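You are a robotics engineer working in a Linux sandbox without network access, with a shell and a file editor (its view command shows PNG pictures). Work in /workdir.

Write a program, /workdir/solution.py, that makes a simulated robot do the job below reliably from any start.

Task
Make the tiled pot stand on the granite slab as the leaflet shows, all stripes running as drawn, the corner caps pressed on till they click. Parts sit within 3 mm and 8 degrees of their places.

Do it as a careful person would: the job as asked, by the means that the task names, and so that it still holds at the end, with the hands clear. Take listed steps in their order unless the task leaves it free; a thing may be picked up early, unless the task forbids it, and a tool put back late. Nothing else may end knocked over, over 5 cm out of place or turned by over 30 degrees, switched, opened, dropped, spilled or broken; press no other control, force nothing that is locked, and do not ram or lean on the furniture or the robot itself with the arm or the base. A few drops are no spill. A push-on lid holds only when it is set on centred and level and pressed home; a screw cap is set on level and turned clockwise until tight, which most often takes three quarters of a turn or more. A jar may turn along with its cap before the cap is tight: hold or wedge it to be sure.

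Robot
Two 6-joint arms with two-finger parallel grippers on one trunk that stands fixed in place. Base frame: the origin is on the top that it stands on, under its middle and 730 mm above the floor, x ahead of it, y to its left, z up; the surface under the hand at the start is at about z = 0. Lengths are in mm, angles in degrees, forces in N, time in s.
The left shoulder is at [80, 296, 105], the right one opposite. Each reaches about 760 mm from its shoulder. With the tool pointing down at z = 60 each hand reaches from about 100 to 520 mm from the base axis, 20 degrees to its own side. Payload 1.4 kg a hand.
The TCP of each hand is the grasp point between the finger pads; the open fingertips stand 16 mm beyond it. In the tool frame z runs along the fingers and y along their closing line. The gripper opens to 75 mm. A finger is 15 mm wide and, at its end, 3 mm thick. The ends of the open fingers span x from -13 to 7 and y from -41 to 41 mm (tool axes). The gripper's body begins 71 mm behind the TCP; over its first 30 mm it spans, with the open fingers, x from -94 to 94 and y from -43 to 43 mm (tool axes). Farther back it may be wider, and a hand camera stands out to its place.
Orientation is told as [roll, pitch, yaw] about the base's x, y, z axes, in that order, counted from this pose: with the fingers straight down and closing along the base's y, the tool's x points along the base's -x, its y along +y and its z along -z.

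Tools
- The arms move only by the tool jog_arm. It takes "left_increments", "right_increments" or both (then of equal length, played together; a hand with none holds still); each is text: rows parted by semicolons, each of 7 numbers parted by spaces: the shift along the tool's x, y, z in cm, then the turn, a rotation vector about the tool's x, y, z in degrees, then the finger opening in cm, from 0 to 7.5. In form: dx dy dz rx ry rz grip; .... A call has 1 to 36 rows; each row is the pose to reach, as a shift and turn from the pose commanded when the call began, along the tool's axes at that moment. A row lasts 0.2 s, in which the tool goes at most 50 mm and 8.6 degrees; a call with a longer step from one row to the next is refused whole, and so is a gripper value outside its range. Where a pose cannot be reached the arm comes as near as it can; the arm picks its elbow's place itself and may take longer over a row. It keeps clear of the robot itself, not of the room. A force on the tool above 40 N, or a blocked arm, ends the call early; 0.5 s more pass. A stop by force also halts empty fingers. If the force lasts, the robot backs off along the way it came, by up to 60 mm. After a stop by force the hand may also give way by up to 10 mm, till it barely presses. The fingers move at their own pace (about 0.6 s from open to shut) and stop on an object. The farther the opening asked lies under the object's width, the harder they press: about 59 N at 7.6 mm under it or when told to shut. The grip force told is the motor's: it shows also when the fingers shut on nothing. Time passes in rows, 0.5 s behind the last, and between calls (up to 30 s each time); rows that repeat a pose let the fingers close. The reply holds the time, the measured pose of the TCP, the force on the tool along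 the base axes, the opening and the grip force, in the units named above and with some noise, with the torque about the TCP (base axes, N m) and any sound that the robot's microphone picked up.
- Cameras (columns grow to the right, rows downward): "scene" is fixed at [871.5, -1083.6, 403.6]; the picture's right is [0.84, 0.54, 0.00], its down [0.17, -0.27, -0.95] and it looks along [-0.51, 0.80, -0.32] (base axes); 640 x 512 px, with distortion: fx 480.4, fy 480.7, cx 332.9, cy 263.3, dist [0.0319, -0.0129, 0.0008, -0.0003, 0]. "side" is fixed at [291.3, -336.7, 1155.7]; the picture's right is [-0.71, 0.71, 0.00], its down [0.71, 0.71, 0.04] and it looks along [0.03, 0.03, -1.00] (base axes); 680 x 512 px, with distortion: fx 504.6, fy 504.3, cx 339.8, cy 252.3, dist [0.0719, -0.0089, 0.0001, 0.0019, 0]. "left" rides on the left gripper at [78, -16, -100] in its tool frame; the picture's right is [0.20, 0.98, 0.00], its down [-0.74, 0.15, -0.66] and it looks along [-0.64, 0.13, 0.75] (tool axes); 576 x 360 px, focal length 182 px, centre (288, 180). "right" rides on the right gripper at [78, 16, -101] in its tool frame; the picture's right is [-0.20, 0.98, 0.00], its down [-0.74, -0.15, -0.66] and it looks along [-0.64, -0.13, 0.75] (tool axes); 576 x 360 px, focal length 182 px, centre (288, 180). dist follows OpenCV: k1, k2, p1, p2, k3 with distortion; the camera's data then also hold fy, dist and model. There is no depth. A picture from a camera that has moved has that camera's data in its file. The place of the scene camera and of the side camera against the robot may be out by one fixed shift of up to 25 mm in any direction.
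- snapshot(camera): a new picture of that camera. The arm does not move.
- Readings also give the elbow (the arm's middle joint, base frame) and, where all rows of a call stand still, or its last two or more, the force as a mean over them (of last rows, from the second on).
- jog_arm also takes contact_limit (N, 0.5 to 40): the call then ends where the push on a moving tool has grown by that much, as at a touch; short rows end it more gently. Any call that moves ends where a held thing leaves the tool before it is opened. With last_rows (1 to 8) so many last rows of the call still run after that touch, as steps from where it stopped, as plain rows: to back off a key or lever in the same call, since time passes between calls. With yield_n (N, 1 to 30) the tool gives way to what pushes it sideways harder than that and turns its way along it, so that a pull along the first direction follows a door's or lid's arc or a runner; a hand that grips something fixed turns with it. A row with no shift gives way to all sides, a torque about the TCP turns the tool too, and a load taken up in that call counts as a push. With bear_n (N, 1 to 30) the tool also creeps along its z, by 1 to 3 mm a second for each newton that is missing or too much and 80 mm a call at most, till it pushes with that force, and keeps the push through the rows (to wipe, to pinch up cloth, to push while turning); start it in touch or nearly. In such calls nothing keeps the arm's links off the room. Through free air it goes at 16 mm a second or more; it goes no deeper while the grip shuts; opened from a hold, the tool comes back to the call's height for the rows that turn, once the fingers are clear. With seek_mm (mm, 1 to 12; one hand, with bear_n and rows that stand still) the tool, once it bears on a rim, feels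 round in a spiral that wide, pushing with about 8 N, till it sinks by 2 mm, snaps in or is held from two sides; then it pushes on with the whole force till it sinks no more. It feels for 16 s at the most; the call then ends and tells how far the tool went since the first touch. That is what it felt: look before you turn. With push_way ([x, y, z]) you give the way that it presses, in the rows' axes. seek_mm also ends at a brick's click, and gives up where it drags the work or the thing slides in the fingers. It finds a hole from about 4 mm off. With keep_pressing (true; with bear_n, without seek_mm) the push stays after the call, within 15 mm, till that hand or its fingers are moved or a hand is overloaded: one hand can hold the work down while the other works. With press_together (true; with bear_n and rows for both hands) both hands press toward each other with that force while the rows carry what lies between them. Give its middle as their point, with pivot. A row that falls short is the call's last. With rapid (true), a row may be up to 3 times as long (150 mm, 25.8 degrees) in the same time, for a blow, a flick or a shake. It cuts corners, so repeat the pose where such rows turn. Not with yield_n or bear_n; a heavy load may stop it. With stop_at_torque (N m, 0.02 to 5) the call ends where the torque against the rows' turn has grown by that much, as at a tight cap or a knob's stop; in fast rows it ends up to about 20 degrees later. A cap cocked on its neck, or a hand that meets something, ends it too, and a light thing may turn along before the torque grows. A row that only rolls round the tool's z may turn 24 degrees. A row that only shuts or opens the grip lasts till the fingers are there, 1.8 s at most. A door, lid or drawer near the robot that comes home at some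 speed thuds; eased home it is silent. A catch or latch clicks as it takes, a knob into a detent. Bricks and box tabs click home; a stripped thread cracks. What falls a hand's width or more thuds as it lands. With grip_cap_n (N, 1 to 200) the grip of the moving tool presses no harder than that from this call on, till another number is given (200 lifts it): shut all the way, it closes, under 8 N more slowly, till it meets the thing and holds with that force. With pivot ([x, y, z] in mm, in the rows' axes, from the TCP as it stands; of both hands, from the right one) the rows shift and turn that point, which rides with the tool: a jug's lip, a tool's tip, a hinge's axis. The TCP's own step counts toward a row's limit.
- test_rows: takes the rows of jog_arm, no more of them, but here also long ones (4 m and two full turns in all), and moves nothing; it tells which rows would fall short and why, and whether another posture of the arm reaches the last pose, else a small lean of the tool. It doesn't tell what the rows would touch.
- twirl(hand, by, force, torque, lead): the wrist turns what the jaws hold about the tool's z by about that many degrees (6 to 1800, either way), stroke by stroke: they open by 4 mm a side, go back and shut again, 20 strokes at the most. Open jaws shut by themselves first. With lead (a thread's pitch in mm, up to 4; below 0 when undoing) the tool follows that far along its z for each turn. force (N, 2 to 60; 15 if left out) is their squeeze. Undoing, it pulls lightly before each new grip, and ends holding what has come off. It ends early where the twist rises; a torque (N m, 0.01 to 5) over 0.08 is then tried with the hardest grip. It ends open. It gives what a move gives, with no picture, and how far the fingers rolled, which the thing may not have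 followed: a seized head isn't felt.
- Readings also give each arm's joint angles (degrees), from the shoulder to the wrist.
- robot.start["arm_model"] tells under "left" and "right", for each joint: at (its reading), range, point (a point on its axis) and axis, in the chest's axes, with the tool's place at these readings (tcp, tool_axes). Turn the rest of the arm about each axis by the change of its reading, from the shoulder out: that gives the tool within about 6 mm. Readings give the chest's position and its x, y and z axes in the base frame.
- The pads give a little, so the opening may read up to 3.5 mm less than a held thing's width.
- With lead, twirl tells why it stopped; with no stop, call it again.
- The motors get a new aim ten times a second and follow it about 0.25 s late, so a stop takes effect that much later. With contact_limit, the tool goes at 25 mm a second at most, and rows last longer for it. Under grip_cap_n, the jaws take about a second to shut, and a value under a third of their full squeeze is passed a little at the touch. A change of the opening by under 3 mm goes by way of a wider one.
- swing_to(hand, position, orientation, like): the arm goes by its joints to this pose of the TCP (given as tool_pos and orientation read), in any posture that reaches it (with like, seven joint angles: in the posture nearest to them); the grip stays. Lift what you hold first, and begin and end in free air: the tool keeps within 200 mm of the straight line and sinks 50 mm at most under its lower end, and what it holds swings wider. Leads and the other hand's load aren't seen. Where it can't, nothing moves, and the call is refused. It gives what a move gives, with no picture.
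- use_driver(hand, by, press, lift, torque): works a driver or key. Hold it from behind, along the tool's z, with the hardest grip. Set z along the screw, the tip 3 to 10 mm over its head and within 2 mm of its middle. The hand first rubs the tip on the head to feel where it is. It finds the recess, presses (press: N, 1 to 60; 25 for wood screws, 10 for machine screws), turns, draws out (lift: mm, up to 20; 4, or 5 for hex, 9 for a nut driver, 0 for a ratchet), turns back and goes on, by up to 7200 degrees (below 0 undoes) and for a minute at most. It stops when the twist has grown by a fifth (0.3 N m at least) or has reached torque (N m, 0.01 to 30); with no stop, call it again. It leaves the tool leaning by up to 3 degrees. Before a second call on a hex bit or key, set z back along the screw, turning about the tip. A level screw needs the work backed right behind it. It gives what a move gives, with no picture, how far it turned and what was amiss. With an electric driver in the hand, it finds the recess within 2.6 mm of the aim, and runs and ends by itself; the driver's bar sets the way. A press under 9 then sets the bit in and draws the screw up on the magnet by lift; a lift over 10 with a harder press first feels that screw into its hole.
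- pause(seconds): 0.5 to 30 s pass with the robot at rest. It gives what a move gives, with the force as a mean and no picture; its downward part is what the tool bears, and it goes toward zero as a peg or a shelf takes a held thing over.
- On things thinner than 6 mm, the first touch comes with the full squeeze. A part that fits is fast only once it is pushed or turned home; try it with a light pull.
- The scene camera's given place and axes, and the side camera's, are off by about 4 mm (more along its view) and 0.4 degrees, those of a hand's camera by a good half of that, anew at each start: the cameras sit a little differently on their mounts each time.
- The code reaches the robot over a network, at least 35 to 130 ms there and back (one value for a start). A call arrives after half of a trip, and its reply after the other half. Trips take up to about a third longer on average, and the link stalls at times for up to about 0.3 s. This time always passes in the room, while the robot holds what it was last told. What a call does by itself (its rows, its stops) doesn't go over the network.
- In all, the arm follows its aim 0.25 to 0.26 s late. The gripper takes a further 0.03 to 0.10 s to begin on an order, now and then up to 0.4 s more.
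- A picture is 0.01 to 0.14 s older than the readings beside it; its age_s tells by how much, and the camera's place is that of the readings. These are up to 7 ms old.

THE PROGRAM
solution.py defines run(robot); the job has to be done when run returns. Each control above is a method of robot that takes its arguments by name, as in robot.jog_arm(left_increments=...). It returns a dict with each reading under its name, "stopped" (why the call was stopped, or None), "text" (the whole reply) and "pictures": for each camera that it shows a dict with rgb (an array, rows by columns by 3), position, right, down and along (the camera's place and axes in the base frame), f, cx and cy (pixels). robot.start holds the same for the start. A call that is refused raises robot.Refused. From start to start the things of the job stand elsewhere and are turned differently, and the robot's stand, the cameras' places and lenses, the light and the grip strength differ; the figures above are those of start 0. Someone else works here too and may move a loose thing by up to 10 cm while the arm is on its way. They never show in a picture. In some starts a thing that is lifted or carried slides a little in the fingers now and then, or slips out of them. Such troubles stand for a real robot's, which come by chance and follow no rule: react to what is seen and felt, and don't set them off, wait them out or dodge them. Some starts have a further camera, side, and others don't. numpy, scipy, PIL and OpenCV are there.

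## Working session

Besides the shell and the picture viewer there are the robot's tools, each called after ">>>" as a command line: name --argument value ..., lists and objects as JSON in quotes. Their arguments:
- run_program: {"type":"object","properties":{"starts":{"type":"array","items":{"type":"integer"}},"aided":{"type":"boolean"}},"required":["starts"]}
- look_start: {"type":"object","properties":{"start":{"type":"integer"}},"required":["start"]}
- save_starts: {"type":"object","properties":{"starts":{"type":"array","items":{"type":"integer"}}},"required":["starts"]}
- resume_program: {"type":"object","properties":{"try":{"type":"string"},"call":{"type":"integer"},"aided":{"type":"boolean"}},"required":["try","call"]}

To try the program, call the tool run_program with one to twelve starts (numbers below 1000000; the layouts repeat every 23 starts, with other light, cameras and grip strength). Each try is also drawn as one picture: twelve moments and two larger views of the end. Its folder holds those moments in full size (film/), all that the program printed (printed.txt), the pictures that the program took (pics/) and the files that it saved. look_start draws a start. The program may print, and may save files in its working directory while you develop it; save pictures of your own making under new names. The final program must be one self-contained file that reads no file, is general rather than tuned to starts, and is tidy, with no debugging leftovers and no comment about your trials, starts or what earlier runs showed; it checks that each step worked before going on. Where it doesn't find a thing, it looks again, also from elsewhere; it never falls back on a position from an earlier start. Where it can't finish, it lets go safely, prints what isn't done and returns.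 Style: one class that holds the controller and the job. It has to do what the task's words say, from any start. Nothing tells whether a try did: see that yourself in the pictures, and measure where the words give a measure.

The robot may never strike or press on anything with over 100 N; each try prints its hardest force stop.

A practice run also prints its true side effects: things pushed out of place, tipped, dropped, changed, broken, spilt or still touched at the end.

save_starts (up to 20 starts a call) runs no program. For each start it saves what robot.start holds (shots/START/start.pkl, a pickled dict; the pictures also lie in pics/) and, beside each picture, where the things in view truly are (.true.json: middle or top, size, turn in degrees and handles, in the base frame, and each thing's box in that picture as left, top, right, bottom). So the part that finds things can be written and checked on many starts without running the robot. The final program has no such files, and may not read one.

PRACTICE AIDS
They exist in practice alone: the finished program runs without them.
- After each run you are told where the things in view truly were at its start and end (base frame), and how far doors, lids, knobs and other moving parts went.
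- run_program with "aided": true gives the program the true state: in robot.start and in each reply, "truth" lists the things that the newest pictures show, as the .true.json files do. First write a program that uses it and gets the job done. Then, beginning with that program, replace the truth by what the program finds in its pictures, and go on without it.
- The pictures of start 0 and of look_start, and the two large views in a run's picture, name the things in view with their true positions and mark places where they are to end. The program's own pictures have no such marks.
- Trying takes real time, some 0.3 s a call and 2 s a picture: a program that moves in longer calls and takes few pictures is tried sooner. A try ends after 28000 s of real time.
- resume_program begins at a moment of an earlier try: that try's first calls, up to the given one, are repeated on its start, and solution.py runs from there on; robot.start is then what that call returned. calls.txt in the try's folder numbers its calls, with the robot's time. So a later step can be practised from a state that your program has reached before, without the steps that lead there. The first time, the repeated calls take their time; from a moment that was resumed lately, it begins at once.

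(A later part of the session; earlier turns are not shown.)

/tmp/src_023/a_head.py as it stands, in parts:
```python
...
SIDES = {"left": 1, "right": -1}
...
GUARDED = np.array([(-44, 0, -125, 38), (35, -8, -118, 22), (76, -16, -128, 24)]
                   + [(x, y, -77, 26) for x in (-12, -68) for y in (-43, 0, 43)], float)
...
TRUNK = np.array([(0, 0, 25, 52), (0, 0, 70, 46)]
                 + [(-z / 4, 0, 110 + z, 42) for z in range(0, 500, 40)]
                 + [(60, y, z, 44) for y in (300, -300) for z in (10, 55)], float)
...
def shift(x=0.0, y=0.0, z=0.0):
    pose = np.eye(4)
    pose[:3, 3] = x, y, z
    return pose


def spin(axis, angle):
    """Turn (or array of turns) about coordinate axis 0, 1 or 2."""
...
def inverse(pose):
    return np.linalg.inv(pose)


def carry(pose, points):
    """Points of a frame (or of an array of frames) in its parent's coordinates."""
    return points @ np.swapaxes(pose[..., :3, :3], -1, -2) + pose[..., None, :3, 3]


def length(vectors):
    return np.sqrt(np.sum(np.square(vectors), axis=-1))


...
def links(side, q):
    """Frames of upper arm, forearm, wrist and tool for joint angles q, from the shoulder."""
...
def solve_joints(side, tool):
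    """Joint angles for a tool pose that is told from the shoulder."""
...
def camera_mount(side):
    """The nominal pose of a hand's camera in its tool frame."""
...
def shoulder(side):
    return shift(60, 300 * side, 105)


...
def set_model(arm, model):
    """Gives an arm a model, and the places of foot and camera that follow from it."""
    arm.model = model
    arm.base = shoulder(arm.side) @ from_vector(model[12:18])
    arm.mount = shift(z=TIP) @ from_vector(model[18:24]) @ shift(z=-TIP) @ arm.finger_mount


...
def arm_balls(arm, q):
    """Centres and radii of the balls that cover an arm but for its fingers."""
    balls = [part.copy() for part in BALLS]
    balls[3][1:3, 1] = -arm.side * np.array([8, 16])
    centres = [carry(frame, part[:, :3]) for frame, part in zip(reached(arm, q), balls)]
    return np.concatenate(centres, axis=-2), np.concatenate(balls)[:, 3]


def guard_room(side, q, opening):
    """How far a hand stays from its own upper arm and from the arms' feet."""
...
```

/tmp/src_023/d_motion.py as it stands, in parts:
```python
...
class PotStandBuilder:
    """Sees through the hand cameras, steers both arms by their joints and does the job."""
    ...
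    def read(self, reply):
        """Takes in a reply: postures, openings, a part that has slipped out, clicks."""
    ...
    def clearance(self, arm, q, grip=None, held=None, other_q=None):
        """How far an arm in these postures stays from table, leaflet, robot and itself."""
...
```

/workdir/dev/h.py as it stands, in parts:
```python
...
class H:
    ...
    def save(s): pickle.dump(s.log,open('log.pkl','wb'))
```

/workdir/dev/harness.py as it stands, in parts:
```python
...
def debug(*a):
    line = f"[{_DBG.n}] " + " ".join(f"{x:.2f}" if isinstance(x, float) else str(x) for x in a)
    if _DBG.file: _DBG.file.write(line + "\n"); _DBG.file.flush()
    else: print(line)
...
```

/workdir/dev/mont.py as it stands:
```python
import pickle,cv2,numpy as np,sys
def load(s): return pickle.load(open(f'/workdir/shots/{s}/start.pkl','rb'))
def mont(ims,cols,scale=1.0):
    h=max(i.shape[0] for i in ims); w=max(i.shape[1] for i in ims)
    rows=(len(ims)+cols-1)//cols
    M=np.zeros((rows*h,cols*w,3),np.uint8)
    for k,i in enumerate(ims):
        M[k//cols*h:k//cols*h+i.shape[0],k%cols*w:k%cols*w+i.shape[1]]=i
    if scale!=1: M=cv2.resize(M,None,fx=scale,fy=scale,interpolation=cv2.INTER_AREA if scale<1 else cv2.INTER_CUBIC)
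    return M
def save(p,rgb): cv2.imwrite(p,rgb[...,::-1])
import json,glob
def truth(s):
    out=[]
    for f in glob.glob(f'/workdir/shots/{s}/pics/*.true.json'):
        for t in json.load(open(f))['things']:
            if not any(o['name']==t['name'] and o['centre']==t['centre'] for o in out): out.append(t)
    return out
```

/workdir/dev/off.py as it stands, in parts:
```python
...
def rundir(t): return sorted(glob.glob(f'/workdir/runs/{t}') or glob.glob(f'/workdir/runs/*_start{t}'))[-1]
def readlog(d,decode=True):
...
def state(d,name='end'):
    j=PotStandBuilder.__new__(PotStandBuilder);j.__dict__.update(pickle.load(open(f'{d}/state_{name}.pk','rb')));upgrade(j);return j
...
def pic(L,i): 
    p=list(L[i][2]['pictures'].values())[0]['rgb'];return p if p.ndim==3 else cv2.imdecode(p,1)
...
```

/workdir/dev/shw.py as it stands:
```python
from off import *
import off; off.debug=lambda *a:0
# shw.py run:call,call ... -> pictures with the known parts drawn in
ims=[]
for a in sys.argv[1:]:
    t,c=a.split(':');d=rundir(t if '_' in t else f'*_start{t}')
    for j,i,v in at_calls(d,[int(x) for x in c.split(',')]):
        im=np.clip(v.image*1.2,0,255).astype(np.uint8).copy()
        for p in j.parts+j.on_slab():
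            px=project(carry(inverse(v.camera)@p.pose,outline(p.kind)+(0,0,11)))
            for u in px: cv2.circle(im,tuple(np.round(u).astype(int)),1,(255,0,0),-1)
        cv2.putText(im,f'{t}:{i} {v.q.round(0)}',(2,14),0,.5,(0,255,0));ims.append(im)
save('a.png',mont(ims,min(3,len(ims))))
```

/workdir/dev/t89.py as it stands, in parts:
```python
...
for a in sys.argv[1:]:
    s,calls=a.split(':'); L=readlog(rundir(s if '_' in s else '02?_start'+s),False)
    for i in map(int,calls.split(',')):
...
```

View /workdir/runs/023_start194/film.png

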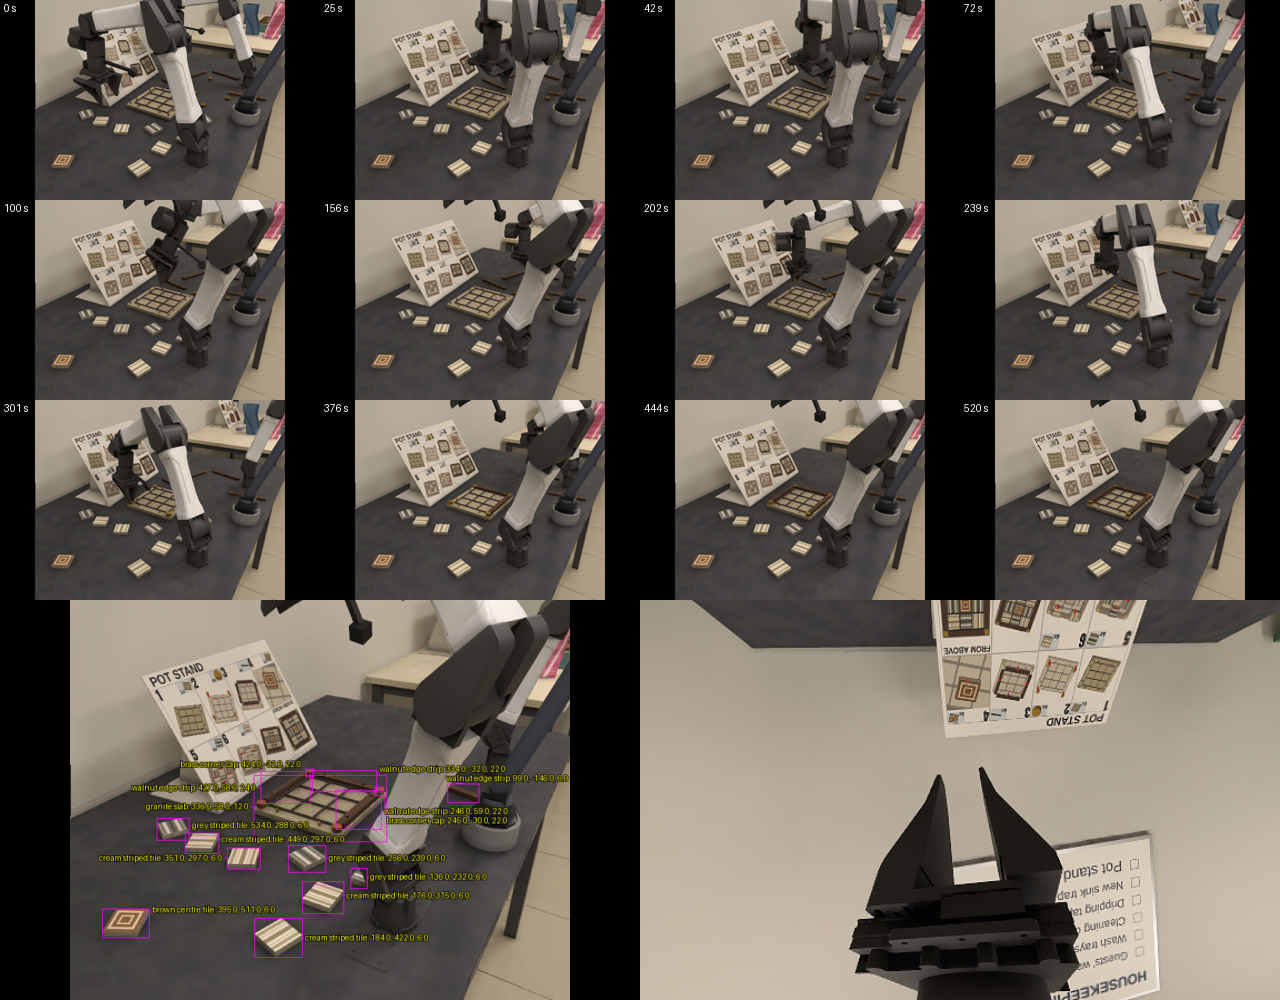

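```bash
cd /workdir/dev; grep -h -o "would meet [a-z' ]*" ../runs/0[12]*/debug.txt | sort | uniq -c; grep -l "would meet the robot's body" ../runs/0*/debug.txt; grep -c "farther than a row" ../runs/0[12]*/debug.txt | grep -v ':0'
cat > t93.py <<'E'
from off import *
d=rundir('023_start194');L=readlog(d,False);j=state(d,'end');arm=j.arms[1]
j.read=PotStandBuilder.read.__get__(j)
for i in list(range(216,241))+[244,264,265]:
    n,k,r=L[i]
    if isinstance(r,str) or 'clock' not in r: print(i,n,r if isinstance(r,str) else '');continue
    j.read(r);c,rad=arm_balls(arm,arm.q)
    g=length(c[:,None]-TRUNK[:,:3])-rad[:,None]-TRUNK[:,3]
    a,b=np.unravel_index(g.argmin(),g.shape)
    print(i,n,arm.q.round(0),r['right_tool_pos'],'gap',g.min().round(1),a,c[a].round(0),TRUNK[b],arm.force,round(float(j.clearance(arm,arm.q)),1),[r[k][:90] for k in r if 'reach' in k])
E
python3 t93.py; python3 shw.py 023_start194:218,223,227,229,233
```

```text
     24 would meet the other arm
     33 would meet the robot's body
../runs/009_start17/debug.txt
../runs/011_start21/debug.txt
../runs/011_start9/debug.txt
../runs/012_start62/debug.txt
../runs/015_start78/debug.txt
../runs/015_start85/debug.txt
../runs/020_start113/debug.txt
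../runs/020_start87/debug.txt
../runs/021_start121/debug.txt
../runs/021_start124/debug.txt
../runs/021_start131/debug.txt
../runs/021_start136/debug.txt
../runs/021_start89/debug.txt
../runs/021_start90/debug.txt
../runs/022_start174/debug.txt
../runs/023_start148/debug.txt
../runs/023_start194/debug.txt
../runs/023_start194/debug.txt:4
216 pause [ 12. -16.  63.  79.  90.  -0.] [305.9, -246.5, 394.3] gap -35.7 0 [  90. -294.  102.] [  60. -300.   55.   44.] [ 0.1 -0.2 -1. ] 54.5 []
217 jog_arm [155. -25. 138.  66.  91. -42.] [-45.2, -215.4, 65.5] gap -43.0 0 [  52. -289.  102.] [  60. -300.   55.   44.] [0.3 0.1 0.9] 54.1 []
218 snapshot 
219 jog_arm [150. -20. 145.  53.  90. -38.] [-44.9, -205.2, 19.8] gap -42.8 0 [  53. -287.  102.] [  60. -300.   55.   44.] [-0.2  0.1  6.8] 39.6 []
220 jog_arm [131. -18. 143.  55.  82. -55.] [-27.5, -181.1, 20.3] gap -41.7 0 [  57. -283.  102.] [  60. -300.   55.   44.] [-6.4 -9.1 11.1] 54.2 []
221 jog_arm row 1 steps farther than a row can; nothing moved
222 jog_arm row 1 steps farther than a row can; nothing moved
223 snapshot 
224 jog_arm row 1 steps farther than a row can; nothing moved
225 jog_arm row 1 steps farther than a row can; nothing moved
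226 jog_arm [141.  -5. 132.  71. 105. -32.] [3.8, -171.1, 63.5] gap -42.3 0 [  55. -285.  102.] [  60. -300.   55.   44.] [ 0.6 -0.7 -1.7] 5.4 []
227 snapshot 
228 jog_arm [127.   7. 131.  61. 104. -29.] [18.3, -142.1, 19.8] gap -41.4 0 [  58. -282.  102.] [  60. -300.   55.   44.] [-1.   0.6  4.6] 15.8 []
229 snapshot 
230 jog_arm [128.   7. 130.  62. 104. -28.] [15.2, -143.0, 23.9] gap -41.5 0 [  58. -282.  102.] [  60. -300.   55.   44.] [ 0.  -0.3  0.2] 17.7 []
231 snapshot 
232 jog_arm [128.   7. 130.  62. 104. -28.] [15.1, -144.0, 23.2] gap -41.5 0 [  58. -282.  102.] [  60. -300.   55.   44.] [-0.4  1.2  0.3] 19.3 []
233 snapshot 
234 jog_arm [128.   7. 130.  62. 104. -28.] [15.3, -144.0, 23.2] gap -41.5 0 [  58. -282.  102.] [  60. -300.   55.   44.] [-0.2 -0.6  1.2] 19.2 []
235 jog_arm [128.   2. 124.  73. 104. -28.] [14.7, -142.6, 71.4] gap -41.5 0 [  58. -282.  102.] [  60. -300.   55.   44.] [ 0.4  1.5 -0.8] 13.9 []
236 jog_arm [117.  -9. 124.  78. 106. -43.] [59.7, -138.5, 101.9] gap -40.7 0 [  61. -280.  102.] [  60. -300.   55.   44.] [-1.   0.3  0.1] 10.2 ["row 4 (row 4: the arm would meet the robot's body; short by 12.0 mm and 1.0 degrees)"]
237 jog_arm [117.  -9. 124.  78. 106. -43.] [60.1, -138.5, 101.9] gap -40.7 0 [  61. -280.  102.] [  60. -300.   55.   44.] [-0.9  0.2 -0.2] 10.2 ["row 1 (row 1: the arm would meet the robot's body; short by 14.0 mm and 2.0 degrees)"]
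238 swing_to it found no way there; nothing moved
239 jog_arm [117.  -9. 124.  78. 106. -43.] [60.2, -138.4, 101.9] gap -40.7 0 [  61. -280.  102.] [  60. -300.   55.   44.] [-1.3 -0.2 -1.2] 10.1 ["row 1 (row 1: the arm would meet the robot's body; short by 8.0 mm and 1.0 degrees)"]
240 jog_arm [117.  -9. 124.  78. 106. -43.] [60.2, -138.4, 101.9] gap -40.7 0 [  61. -280.  102.] [  60. -300.   55.   44.] [-0.6 -1.  -0.6] 10.1 []
244 jog_arm [117.  -9. 124.  78. 106. -43.] [60.2, -138.4, 101.9] gap -40.7 0 [  61. -280.  102.] [  60. -300.   55.   44.] [0.6 0.3 0.6] 10.1 ["row 1 (row 1: the arm would meet the robot's body; short by 9.0 mm and 1.0 degrees)"]
264 jog_arm [116. -10. 118.  85. 106. -44.] [62.8, -137.2, 132.6] gap -40.7 0 [  62. -280.  102.] [  60. -300.   55.   44.] [-0.5  0.  -1.7] 14.7 ["row 3 (row 3: the arm would meet the robot's body; short by 27.0 mm and 5.0 degrees)"]
265 jog_arm [116. -10. 118.  85. 106. -44.] [62.8, -137.2, 132.6] gap -40.7 0 [  62. -280.  102.] [  60. -300.   55.   44.] [-0.2 -0.7 -0.5] 14.7 ["row 1 (row 1: the arm would meet the robot's body; short by 3.0 mm and 0.0 degrees)"]
```

View /workdir/dev/a.png

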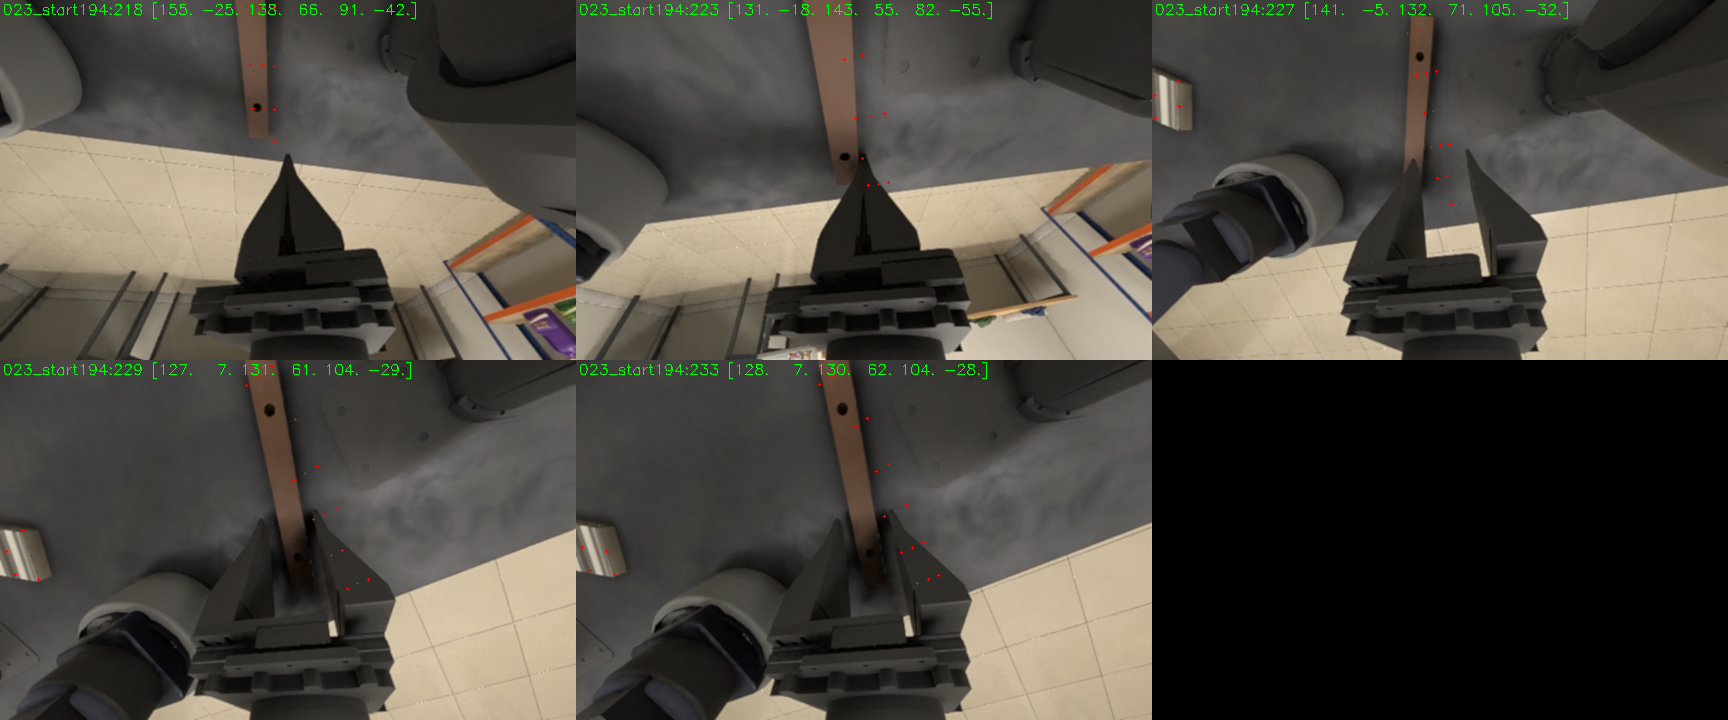

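```bash
cd /workdir/dev; cat > t94.py <<'E'
from off import *
out=[]
for f in sorted(glob.glob('/workdir/runs/0*/debug.txt')):
    t=open(f).read()
    if "would meet the robot's body" not in t: continue
    d=os.path.dirname(f);L=readlog(d,False)
    for i,(n,k,r) in enumerate(L):
        if isinstance(r,dict):
            for key in r:
                if 'out of reach' in key and "robot's body" in str(r[key]):
                    name=key.split()[0];side=SIDES[name]
                    tool=shift(*r[name+'_tool_pos']);tool[:3,:3]=Rotation.from_euler('xyz',r[name+'_orientation'],degrees=True).as_matrix()
                    q=solve_joints(side,inverse(shoulder(side))@tool@spin(1,180))
                    out.append((os.path.basename(d),i,side,q,r[name+'_gripper_width'],str(r[key])[-40:]))
pickle.dump(out,open('body.pkl','wb'))
for d,i,side,q,w,t in out:
    tool=shoulder(side)@links(side,q)[3]
    c=carry(tool,GUARDED[:,:3]*(1,side,1))
    arm=Record(side=side,finger_mount=camera_mount(side));set_model(arm,np.zeros(24))
    b,rad=arm_balls(arm,q)
    g=(length(c[:,None]-TRUNK[:15,:3])-TRUNK[:15,3]-GUARDED[:,3:]);a,m=np.unravel_index(g.argmin(),g.shape)
    g2=(length(b[7:,None]-TRUNK[:15,:3])-TRUNK[:15,3]-rad[7:,None]);a2,m2=np.unravel_index(g2.argmin(),g2.shape)
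    print(d,i,side,q.round(0),w,'guard',guard_room(side,q,w).round(1),'mast',g.min().round(0),a,c[a].round(0),'| balls',g2.min().round(0),a2+7,b[a2+7].round(0),t[-26:])
E
python3 t94.py; cat x_guard.py | head -40
```

```text
009_start17 484 1 [ 62. -28. 142.  67.  88. -63.] 68.1 guard -1.7 mast 123.0 7 [111. 153. 133.] | balls 123.0 17 [ 91. 165. 140.] by 6.0 mm and 0.0 degrees)
009_start17 486 1 [ 62. -28. 142.  67.  88. -61.] 68.1 guard -1.6 mast 123.0 7 [113. 152. 133.] | balls 122.0 17 [ 92. 164. 140.] by 3.0 mm and 4.0 degrees)
009_start17 488 1 [ 60. -29. 142.  67.  87. -62.] 68.1 guard -1.2 mast 126.0 7 [115. 155. 133.] | balls 125.0 17 [ 94. 166. 141.] by 5.0 mm and 5.0 degrees)
009_start17 490 1 [ 60. -29. 142.  67.  87. -62.] 68.1 guard -1.1 mast 126.0 7 [115. 155. 133.] | balls 125.0 17 [ 94. 166. 141.] by 6.0 mm and 7.0 degrees)
009_start17 534 1 [ 35. -33. 140.  74.  68. -90.] 68.1 guard 6.9 mast 163.0 7 [131. 182. 166.] | balls 165.0 17 [112. 196. 174.] y 10.0 mm and 1.0 degrees)
009_start17 536 1 [ 43. -31. 131.  80.  90. -11.] 68.1 guard -1.8 mast 155.0 6 [139. 162. 187.] | balls 174.0 17 [155. 172. 194.] by 7.0 mm and 7.0 degrees)
009_start17 538 1 [ 37. -31. 133.  80.  81. -38.] 68.1 guard 9.6 mast 154.0 6 [121. 176. 185.] | balls 170.0 17 [140. 180. 189.] by 4.0 mm and 5.0 degrees)
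009_start17 540 1 [ 39. -28. 133.  76.  83. -23.] 68.1 guard 0.4 mast 151.0 6 [138. 160. 174.] | balls 170.0 17 [156. 167. 179.] by 8.0 mm and 7.0 degrees)
009_start17 545 -1 [80. 47. 58. 57. 98. 21.] 67.5 guard 9.9 mast 66.0 2 [ 78. 103. 133.] | balls 67.0 14 [ 80. 106. 111.] by 3.0 mm and 0.0 degrees)
009_start17 628 1 [-18. -18. 139.  49.  87. -18.] 68.0 guard 8.1 mast 303.0 2 [131. 343. 148.] | balls 281.0 7 [119. 319. 350.] by 5.0 mm and 0.0 degrees)
009_start17 1131 1 [-20. -20. 139.  50.  85. -20.] 47.0 guard 9.4 mast 306.0 2 [128. 347. 152.] | balls 278.0 7 [112. 319. 353.] by 6.0 mm and 1.0 degrees)
011_start21 286 1 [ -6.  15. 132.  70. 100.  -8.] 54.9 guard 0.8 mast 280.0 3 [200. 293.  75.] | balls 291.0 14 [149. 321. 157.] by 4.0 mm and 0.0 degrees)
011_start9 106 1 [ 69.  63.  36.  63.  54. 113.] 37.8 guard 19.0 mast 201.0 5 [ 160. -215.  127.] | balls 149.0 7 [192. -48. 269.] y 12.0 mm and 1.0 degrees)
012_start62 278 -1 [ 70.  -6. 138.  61.  72. -35.] 0.0 guard 10.0 mast 50.0 6 [  50. -107.  112.] | balls 54.0 18 [  69. -100.  111.] by 5.0 mm and 0.0 degrees)
012_start62 287 -1 [ 98.  -7. 137.  62.  72. -36.] 0.0 guard 4.4 mast 13.0 8 [ 20. -81.  83.] | balls 22.0 17 [  8. -90.  96.] by 4.0 mm and 0.0 degrees)
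012_start62 288 -1 [ 98.  -7. 137.  62.  72. -36.] 0.0 guard 4.8 mast 12.0 8 [ 20. -81.  83.] | balls 22.0 17 [  8. -90.  96.] by 4.0 mm and 1.0 degrees)
015_start78 142 -1 [-33.   2. 133.  85.  73. -72.] 0.0 guard 10.8 mast 306.0 6 [ 196. -317.  145.] | balls 324.0 18 [ 208. -332.  137.] by 5.0 mm and 1.0 degrees)
015_start85 317 -1 [107.  -8. 139.  56. 107.  20.] 0.1 guard 14.4 mast 17.0 6 [-10. -88.  79.] | balls 17.0 18 [  6. -86.  92.] y 10.0 mm and 0.0 degrees)
015_start85 318 -1 [107.  -8. 139.  56. 107.  20.] 0.1 guard 14.5 mast 17.0 6 [-10. -88.  79.] | balls 17.0 18 [  6. -86.  91.] by 7.0 mm and 1.0 degrees)
020_start113 316 1 [-32. -20. 137.  71. 107.  33.] 0.1 guard 27.2 mast 258.0 2 [151. 281. 174.] | balls 253.0 14 [143. 281. 153.] y 10.0 mm and 4.0 degrees)
020_start87 311 -1 [ 92.  30.  88.  41.  82. -18.] 67.8 guard 8.7 mast 7.0 2 [ 66.  29. 121.] | balls 7.0 14 [ 64.  33. 100.] by 4.0 mm and 0.0 degrees)
021_start121 400 -1 [100. -11. 133.  57.  91.  -7.] 67.8 guard 13.8 mast 5.0 7 [ 19. -69. 121.] | balls 8.0 17 [ 42. -61. 128.] by 4.0 mm and 1.0 degrees)
021_start121 401 -1 [100. -11. 133.  57.  91.  -7.] 67.8 guard 13.8 mast 5.0 7 [ 19. -69. 121.] | balls 8.0 17 [ 42. -61. 128.] by 3.0 mm and 0.0 degrees)
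021_start124 122 -1 [-19.   5. 132.  86.  77. -70.] 0.0 guard 13.2 mast 283.0 6 [ 198. -288.  139.] | balls 300.0 18 [ 213. -300.  131.] by 5.0 mm and 3.0 degrees)
021_start131 69 -1 [ 89. -21. 132.  69.  89.  32.] 0.0 guard 21.1 mast 25.0 6 [ 36. -81. 156.] | balls 42.0 18 [ 54. -89. 163.] by 5.0 mm and 1.0 degrees)
021_start136 335 1 [-35. -19. 137.  70. 108.  33.] 0.0 guard 23.9 mast 266.0 2 [153. 288. 173.] | balls 259.0 14 [145. 288. 152.] by 5.0 mm and 2.0 degrees)
021_start89 377 1 [ 86.  -8. 129.  76.  86. -77.] 0.0 guard 23.2 mast 27.0 8 [ 54.  76. 125.] | balls 38.0 18 [ 47.  91. 137.] by 9.0 mm and 7.0 degrees)
021_start90 320 1 [-31. -19. 137.  71. 107.  34.] 0.1 guard 28.4 mast 259.0 2 [153. 280. 174.] | balls 252.0 14 [145. 280. 153.] y 11.0 mm and 5.0 degrees)
022_start174 94 -1 [-35. -18. 140.  72.  84.  25.] 37.5 guard 8.1 mast 252.0 2 [ 143. -275.  201.] | balls 240.0 14 [ 138. -266.  181.] by 5.0 mm and 0.0 degrees)
023_start148 207 -1 [ 35. -10. 137.  51.  91.  -2.] 17.5 guard 10.2 mast 175.0 3 [ 182. -165.   99.] | balls 195.0 16 [ 193. -180.  106.] by 4.0 mm and 0.0 degrees)
023_start194 236 -1 [117.  -9. 124.  78. 106. -43.] 16.9 guard 41.4 mast 4.0 8 [-14. -72. 152.] | balls 12.0 10 [-44. -98. 315.] y 12.0 mm and 1.0 degrees)
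023_start194 237 -1 [117.  -9. 124.  78. 106. -43.] 16.9 guard 41.4 mast 4.0 8 [-13. -71. 152.] | balls 12.0 10 [-43. -98. 315.] y 14.0 mm and 2.0 degrees)
023_start194 239 -1 [117.  -9. 124.  78. 106. -43.] 16.9 guard 41.5 mast 3.0 8 [-13. -71. 152.] | balls 12.0 10 [-43. -97. 315.] by 8.0 mm and 1.0 degrees)
023_start194 244 -1 [117.  -9. 124.  78. 106. -43.] 16.9 guard 41.5 mast 3.0 8 [-13. -71. 152.] | balls 12.0 10 [-43. -97. 315.] by 9.0 mm and 1.0 degrees)
023_start194 249 -1 [117.  -9. 124.  78. 106. -43.] 16.9 guard 41.5 mast 3.0 8 [-13. -71. 152.] | balls 12.0 10 [-43. -97. 315.] by 9.0 mm and 1.0 degrees)
023_start194 252 -1 [117.  -9. 124.  78. 106. -43.] 16.9 guard 41.5 mast 3.0 8 [-13. -71. 152.] | balls 12.0 10 [-43. -97. 315.] by 9.0 mm and 2.0 degrees)
023_start194 255 -1 [117.  -9. 124.  78. 106. -43.] 16.9 guard 41.5 mast 3.0 8 [-13. -71. 152.] | balls 12.0 10 [-43. -97. 315.] y 10.0 mm and 0.0 degrees)
023_start194 258 -1 [117.  -9. 124.  78. 106. -43.] 16.9 guard 41.5 mast 3.0 8 [-13. -71. 152.] | balls 12.0 10 [-43. -97. 315.] y 11.0 mm and 0.0 degrees)
023_start194 261 -1 [117.  -9. 124.  78. 106. -43.] 16.9 guard 41.6 mast 3.0 8 [-13. -71. 152.] | balls 12.0 10 [-43. -97. 315.] by 9.0 mm and 0.0 degrees)
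023_start194 264 -1 [116. -10. 118.  85. 106. -44.] 16.9 guard 62.3 mast 3.0 8 [-10. -70. 183.] | balls 14.0 10 [-39. -98. 346.] y 27.0 mm and 5.0 degrees)
023_start194 265 -1 [116. -10. 118.  85. 106. -44.] 16.9 guard 62.3 mast 3.0 8 [-10. -70. 183.] | balls 14.0 10 [-39. -98. 346.] by 3.0 mm and 0.0 degrees)
023_start194 272 -1 [115. -10. 118.  85. 106. -44.] 16.9 guard 63.1 mast 3.0 8 [ -7. -69. 184.] | balls 13.0 10 [-36. -96. 347.] by 8.0 mm and 0.0 degrees)
023_start194 274 -1 [115. -10. 118.  85. 106. -44.] 16.9 guard 63.2 mast 2.0 8 [ -7. -69. 184.] | balls 13.0 10 [-36. -96. 347.] by 3.0 mm and 1.0 degrees)
023_start194 275 -1 [115. -10. 118.  85. 106. -44.] 16.9 guard 63.3 mast 2.0 8 [ -7. -69. 184.] | balls 13.0 10 [-36. -96. 347.] by 3.0 mm and 1.0 degrees)
def main(job):
    arm, oth = job.arms
    job.fold(oth); job.follow(oth, between([oth.command, np.r_[-30, FOLDED[1:]]])); job.fold(arm); job.settle(arm)
    start = np.array([0, 10, 100, 70, 90, 0.])
    job.follow(arm, between([arm.command, start])); job.settle(arm)
    rng = np.random.default_rng(1); out = []
    poses = grasps('cap')[0]
    while len(out) < 330:
        r, a = rng.uniform(60, 150), rng.uniform(-1.4, 1.9)
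        g = poses[rng.integers(len(poses))]
        if lean(g) < 180 - 32: continue
        tool = flat(60 + r * np.cos(a), 300 + r * np.sin(a), 0, rng.choice([0, 0, 30])) @ g
        q = joints_for(arm, tool)
        if joint_room(q) < 2: continue
        c, rad = arm_balls(arm, q); up, h = len(BALLS[0]), -len(BALLS[3])
        fold = (length(c[h:, None] - c[None, :up]) - rad[h:, None] - rad[:up]).min()
        if not -30 < fold < 30: continue
        pol = to_polar(q); mid = pol.copy(); mid[1] += 90
        path = from_polar(np.vstack([np.linspace(to_polar(arm.command), mid, 7)[1:], np.linspace(mid, pol, 31)[1:]]))
        if joint_room(path).min() < 0: continue
        steps = to_vector(inverse(links(1, arm.command)[3]) @ links(1, path)[3])
        rows = np.c_[steps[:, :3] / 10, steps[:, 3:], np.full(36, 3.8)]
        text = ";".join(" ".join(f"{v:.4f}" for v in row) for row in rows)
        try: rep = job.robot.test_rows(left_increments=text)['text']
        except job.robot.Refused as e: rep = 'REFUSED ' + str(e)
        out.append((path, rep))
        if len(out) < 4: print(rep[:500])
        _pk.dump(out, open('guard.pk', 'wb'))
```

```bash
cd /workdir/dev; for d in ../runs/0[12]*_start*; do s=${d##*start}; if [ $((s%23)) = 10 ] || [ $((s%23)) = 7 ]; then echo "== $d"; grep -E 'choose strip|no route|shove strip' $d/debug.txt | cut -c1-150 | head -12; fi; done | tail -90
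```

```text
== ../runs/012_start56
[155] choose strip right [ 386.   -135.37] tilt 12.00 4.46
[173] choose strip right [ 199.25 -366.36] tilt 12.00 4.63
[188] choose strip right [  38.73 -183.58] tilt 0.00 5.06
[238] shove strip right [ -176.   -1013.87] [27.81 72.87  0.  ] 62.00 [-47.48  20.67   4.97]
[243] no route right [79.87 19.78 82.79 53.38 66.   97.11] [70.86  4.93 94.15 83.55 81.   57.17]
[245] no route right [82.92 26.62 62.38 79.78 78.69 96.06] [70.86  4.93 94.15 83.55 81.   57.17]
[251] choose strip right [ 338.96 -291.34] tilt 22.00 4.53
== ../runs/015_start76
[134] choose strip right [ 257.32 -261.75] tilt 0.00 2.69
[150] choose strip right [ 423.31 -409.02] tilt 0.00 3.38
[167] choose strip right [  36.26 -150.87] tilt 12.00 5.12
[186] choose strip right [ 152.42 -350.48] tilt 0.00 7.93
[195] choose strip right [ 157.22 -351.94] tilt 24.00 57.28
[202] choose strip right [ 190.1  -360.66] tilt 12.00 4.00
[240] choose strip right [ 210.72 -318.87] tilt 12.00 4.66
[248] no route right [  79.84   -9.81  109.84   78.11   90.77 -103.83] [82.92 26.62 62.38 79.78 78.69 96.06]
[252] choose strip right [ 193.42 -364.77] tilt 12.00 3.94
[260] no route right [  79.84   -9.81  109.84   78.11   90.77 -103.83] [82.92 26.62 62.38 79.78 78.69 96.06]
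[260] no route right [  79.84   -9.81  109.84   78.11   90.77 -103.83] [73.83 21.23 78.27 75.65 70.9  76.17]
[277] choose strip right [ 196.16 -376.89] tilt 22.00 5.10
== ../runs/022_start145
[203] choose strip right [ 256.66 -260.1 ] tilt 0.00 2.69
[220] choose strip right [ 422.49 -407.14] tilt 0.00 3.38
[238] choose strip right [  37.14 -149.82] tilt 12.00 5.11
[258] choose strip right [ 153.27 -349.11] tilt 0.00 7.81
[277] shove strip right [ 308.16 -195.73] [ -1.95 -27.93   0.  ] 0.00 [ 0.  0. 18.]
[279] choose strip right [ 336.79 -204.11] tilt 12.00 3.89
[281] shove strip right [ 323.91 -198.41] [ -3.6  -27.77   0.  ] 0.00 [ 0.  0. 18.]
[283] shove strip right [ 307.57 -192.26] [ -3.6  -27.77   0.  ] 0.00 [ 0.  0. 18.]
[290] shove strip right [ 308.3  -194.37] [ -3.6  -27.77   0.  ] 0.00 [ 0.  0. 18.]
[297] shove strip right [ 309.04 -196.48] [ -5.52 -27.45   0.  ] 0.00 [ 0.  0. 18.]
[304] shove strip right [ 305.89 -194.32] [ -3.6  -27.77   0.  ] 0.00 [ 0.  0. 18.]
[311] shove strip right [ 310.1  -196.88] [ -3.6  -27.77   0.  ] 0.00 [ 0.  0. 18.]
== ../runs/022_start148
== ../runs/022_start171
[171] choose strip right [ 342.94 -288.08] tilt 0.00 4.17
[188] choose strip right [ 385.26 -136.22] tilt 12.00 3.54
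[199] choose strip right [ 201.46 -366.53] tilt 12.00 4.60
[220] choose strip right [365.89 -95.8 ] tilt 22.00 4.80
[242] choose strip right [  41.55 -184.37] tilt 0.00 6.94
== ../runs/023_start145
[135] choose strip right [ 256.23 -260.04] tilt 0.00 2.69
[151] choose strip right [ 424.13 -407.37] tilt 0.00 3.39
[168] choose strip right [  36.86 -150.34] tilt 12.00 5.10
[188] choose strip right [ 152.93 -349.3 ] tilt 0.00 8.42
[213] choose strip right [ 390.01 -162.97] tilt 31.00 8.41
[263] choose strip right [ 399.08 -188.34] tilt 12.00 5.61
[319] choose strip right [ 394.33 -211.65] tilt 12.00 5.69
[376] choose strip right [ 400.57 -184.88] tilt 22.00 6.38
[432] choose strip right [ 406.61 -175.48] tilt 31.00 8.48
[434] shove strip right [ 382.92 -230.04] [-27.95  -1.61   0.  ] 0.00 [ 0.  0. 18.]
[488] choose strip right [ 395.   -197.84] tilt 22.00 6.00
[508] no route left [91.73 10.84 96.3  23.33 78.28 78.85] [ 12. -16.  62.  80.  90.   0.]
== ../runs/023_start148
[341] choose strip right [ 342.11 -286.18] tilt 0.00 3.18
[353] choose strip right [ 386.57 -139.02] tilt 12.00 3.66
[371] choose strip right [ 199.89 -365.38] tilt 12.00 4.63
[391] choose strip right [347.05 -90.7 ] tilt 22.00 4.78
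[413] choose strip right [  39.7  -184.28] tilt 0.00 5.90
== ../runs/023_start194
[140] choose strip right [ 343.24 -288.35] tilt 0.00 4.16
[157] choose strip right [ 389.47 -137.91] tilt 12.00 3.55
[176] choose strip right [ 201.57 -367.13] tilt 12.00 4.57
[193] choose strip left [ 315.11 -140.02] tilt 22.00 5.45
[214] choose strip right [  40.46 -185.12] tilt 12.00 7.73
[216] no route right [ 12. -16.  62.  80.  90.   0.] [143.94 -18.   136.74  68.62  98.83 -38.1 ]
[216] choose strip right [  40.46 -185.12] tilt 24.00 7.62
[216] no route right [ 12. -16.  62.  80.  90.   0.] [150.39  -6.85 133.86  71.28 104.73 -29.88]
[216] choose strip right [  40.46 -185.12] tilt 12.00 31.73
[216] no route right [ 12. -16.  62.  80.  90.   0.] [143.94 -18.   136.74  68.62  98.83 -38.1 ]
[216] choose strip right [  40.46 -185.12] tilt 24.00 32.62
[216] shove strip right [  40.46 -185.12] [32.96 47.72  0.  ] 0.00 [-72.36 -20.68   2.5 ]
```

```bash
cd /workdir/dev; cat > t95.py <<'E'
from off import *
ims=[]
for a in sys.argv[1:]:
    s,calls=a.split(':'); L=readlog(rundir(s if '_' in s else '02?_start'+s),False)
    for i in map(int,calls.split(',')):
        while L[i][0]!='snapshot': i+=1
        im=cv2.resize(np.clip(pic(L,i)[105:215,228:348]*1.3,0,255).astype(np.uint8),None,fx=2.5,fy=2.5,interpolation=cv2.INTER_CUBIC);cv2.putText(im,f'{s}:{i}',(2,14),0,.5,(0,255,0));ims.append(im)
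save('a.png',mont(ims,6))
E
python3 t95.py 198:142,148,167,170,173,176 148:291,296,299,303,308,312 199:131,135,138,142,147,151 198:188,190,201,205,209,222
```

```text
(no output)
```

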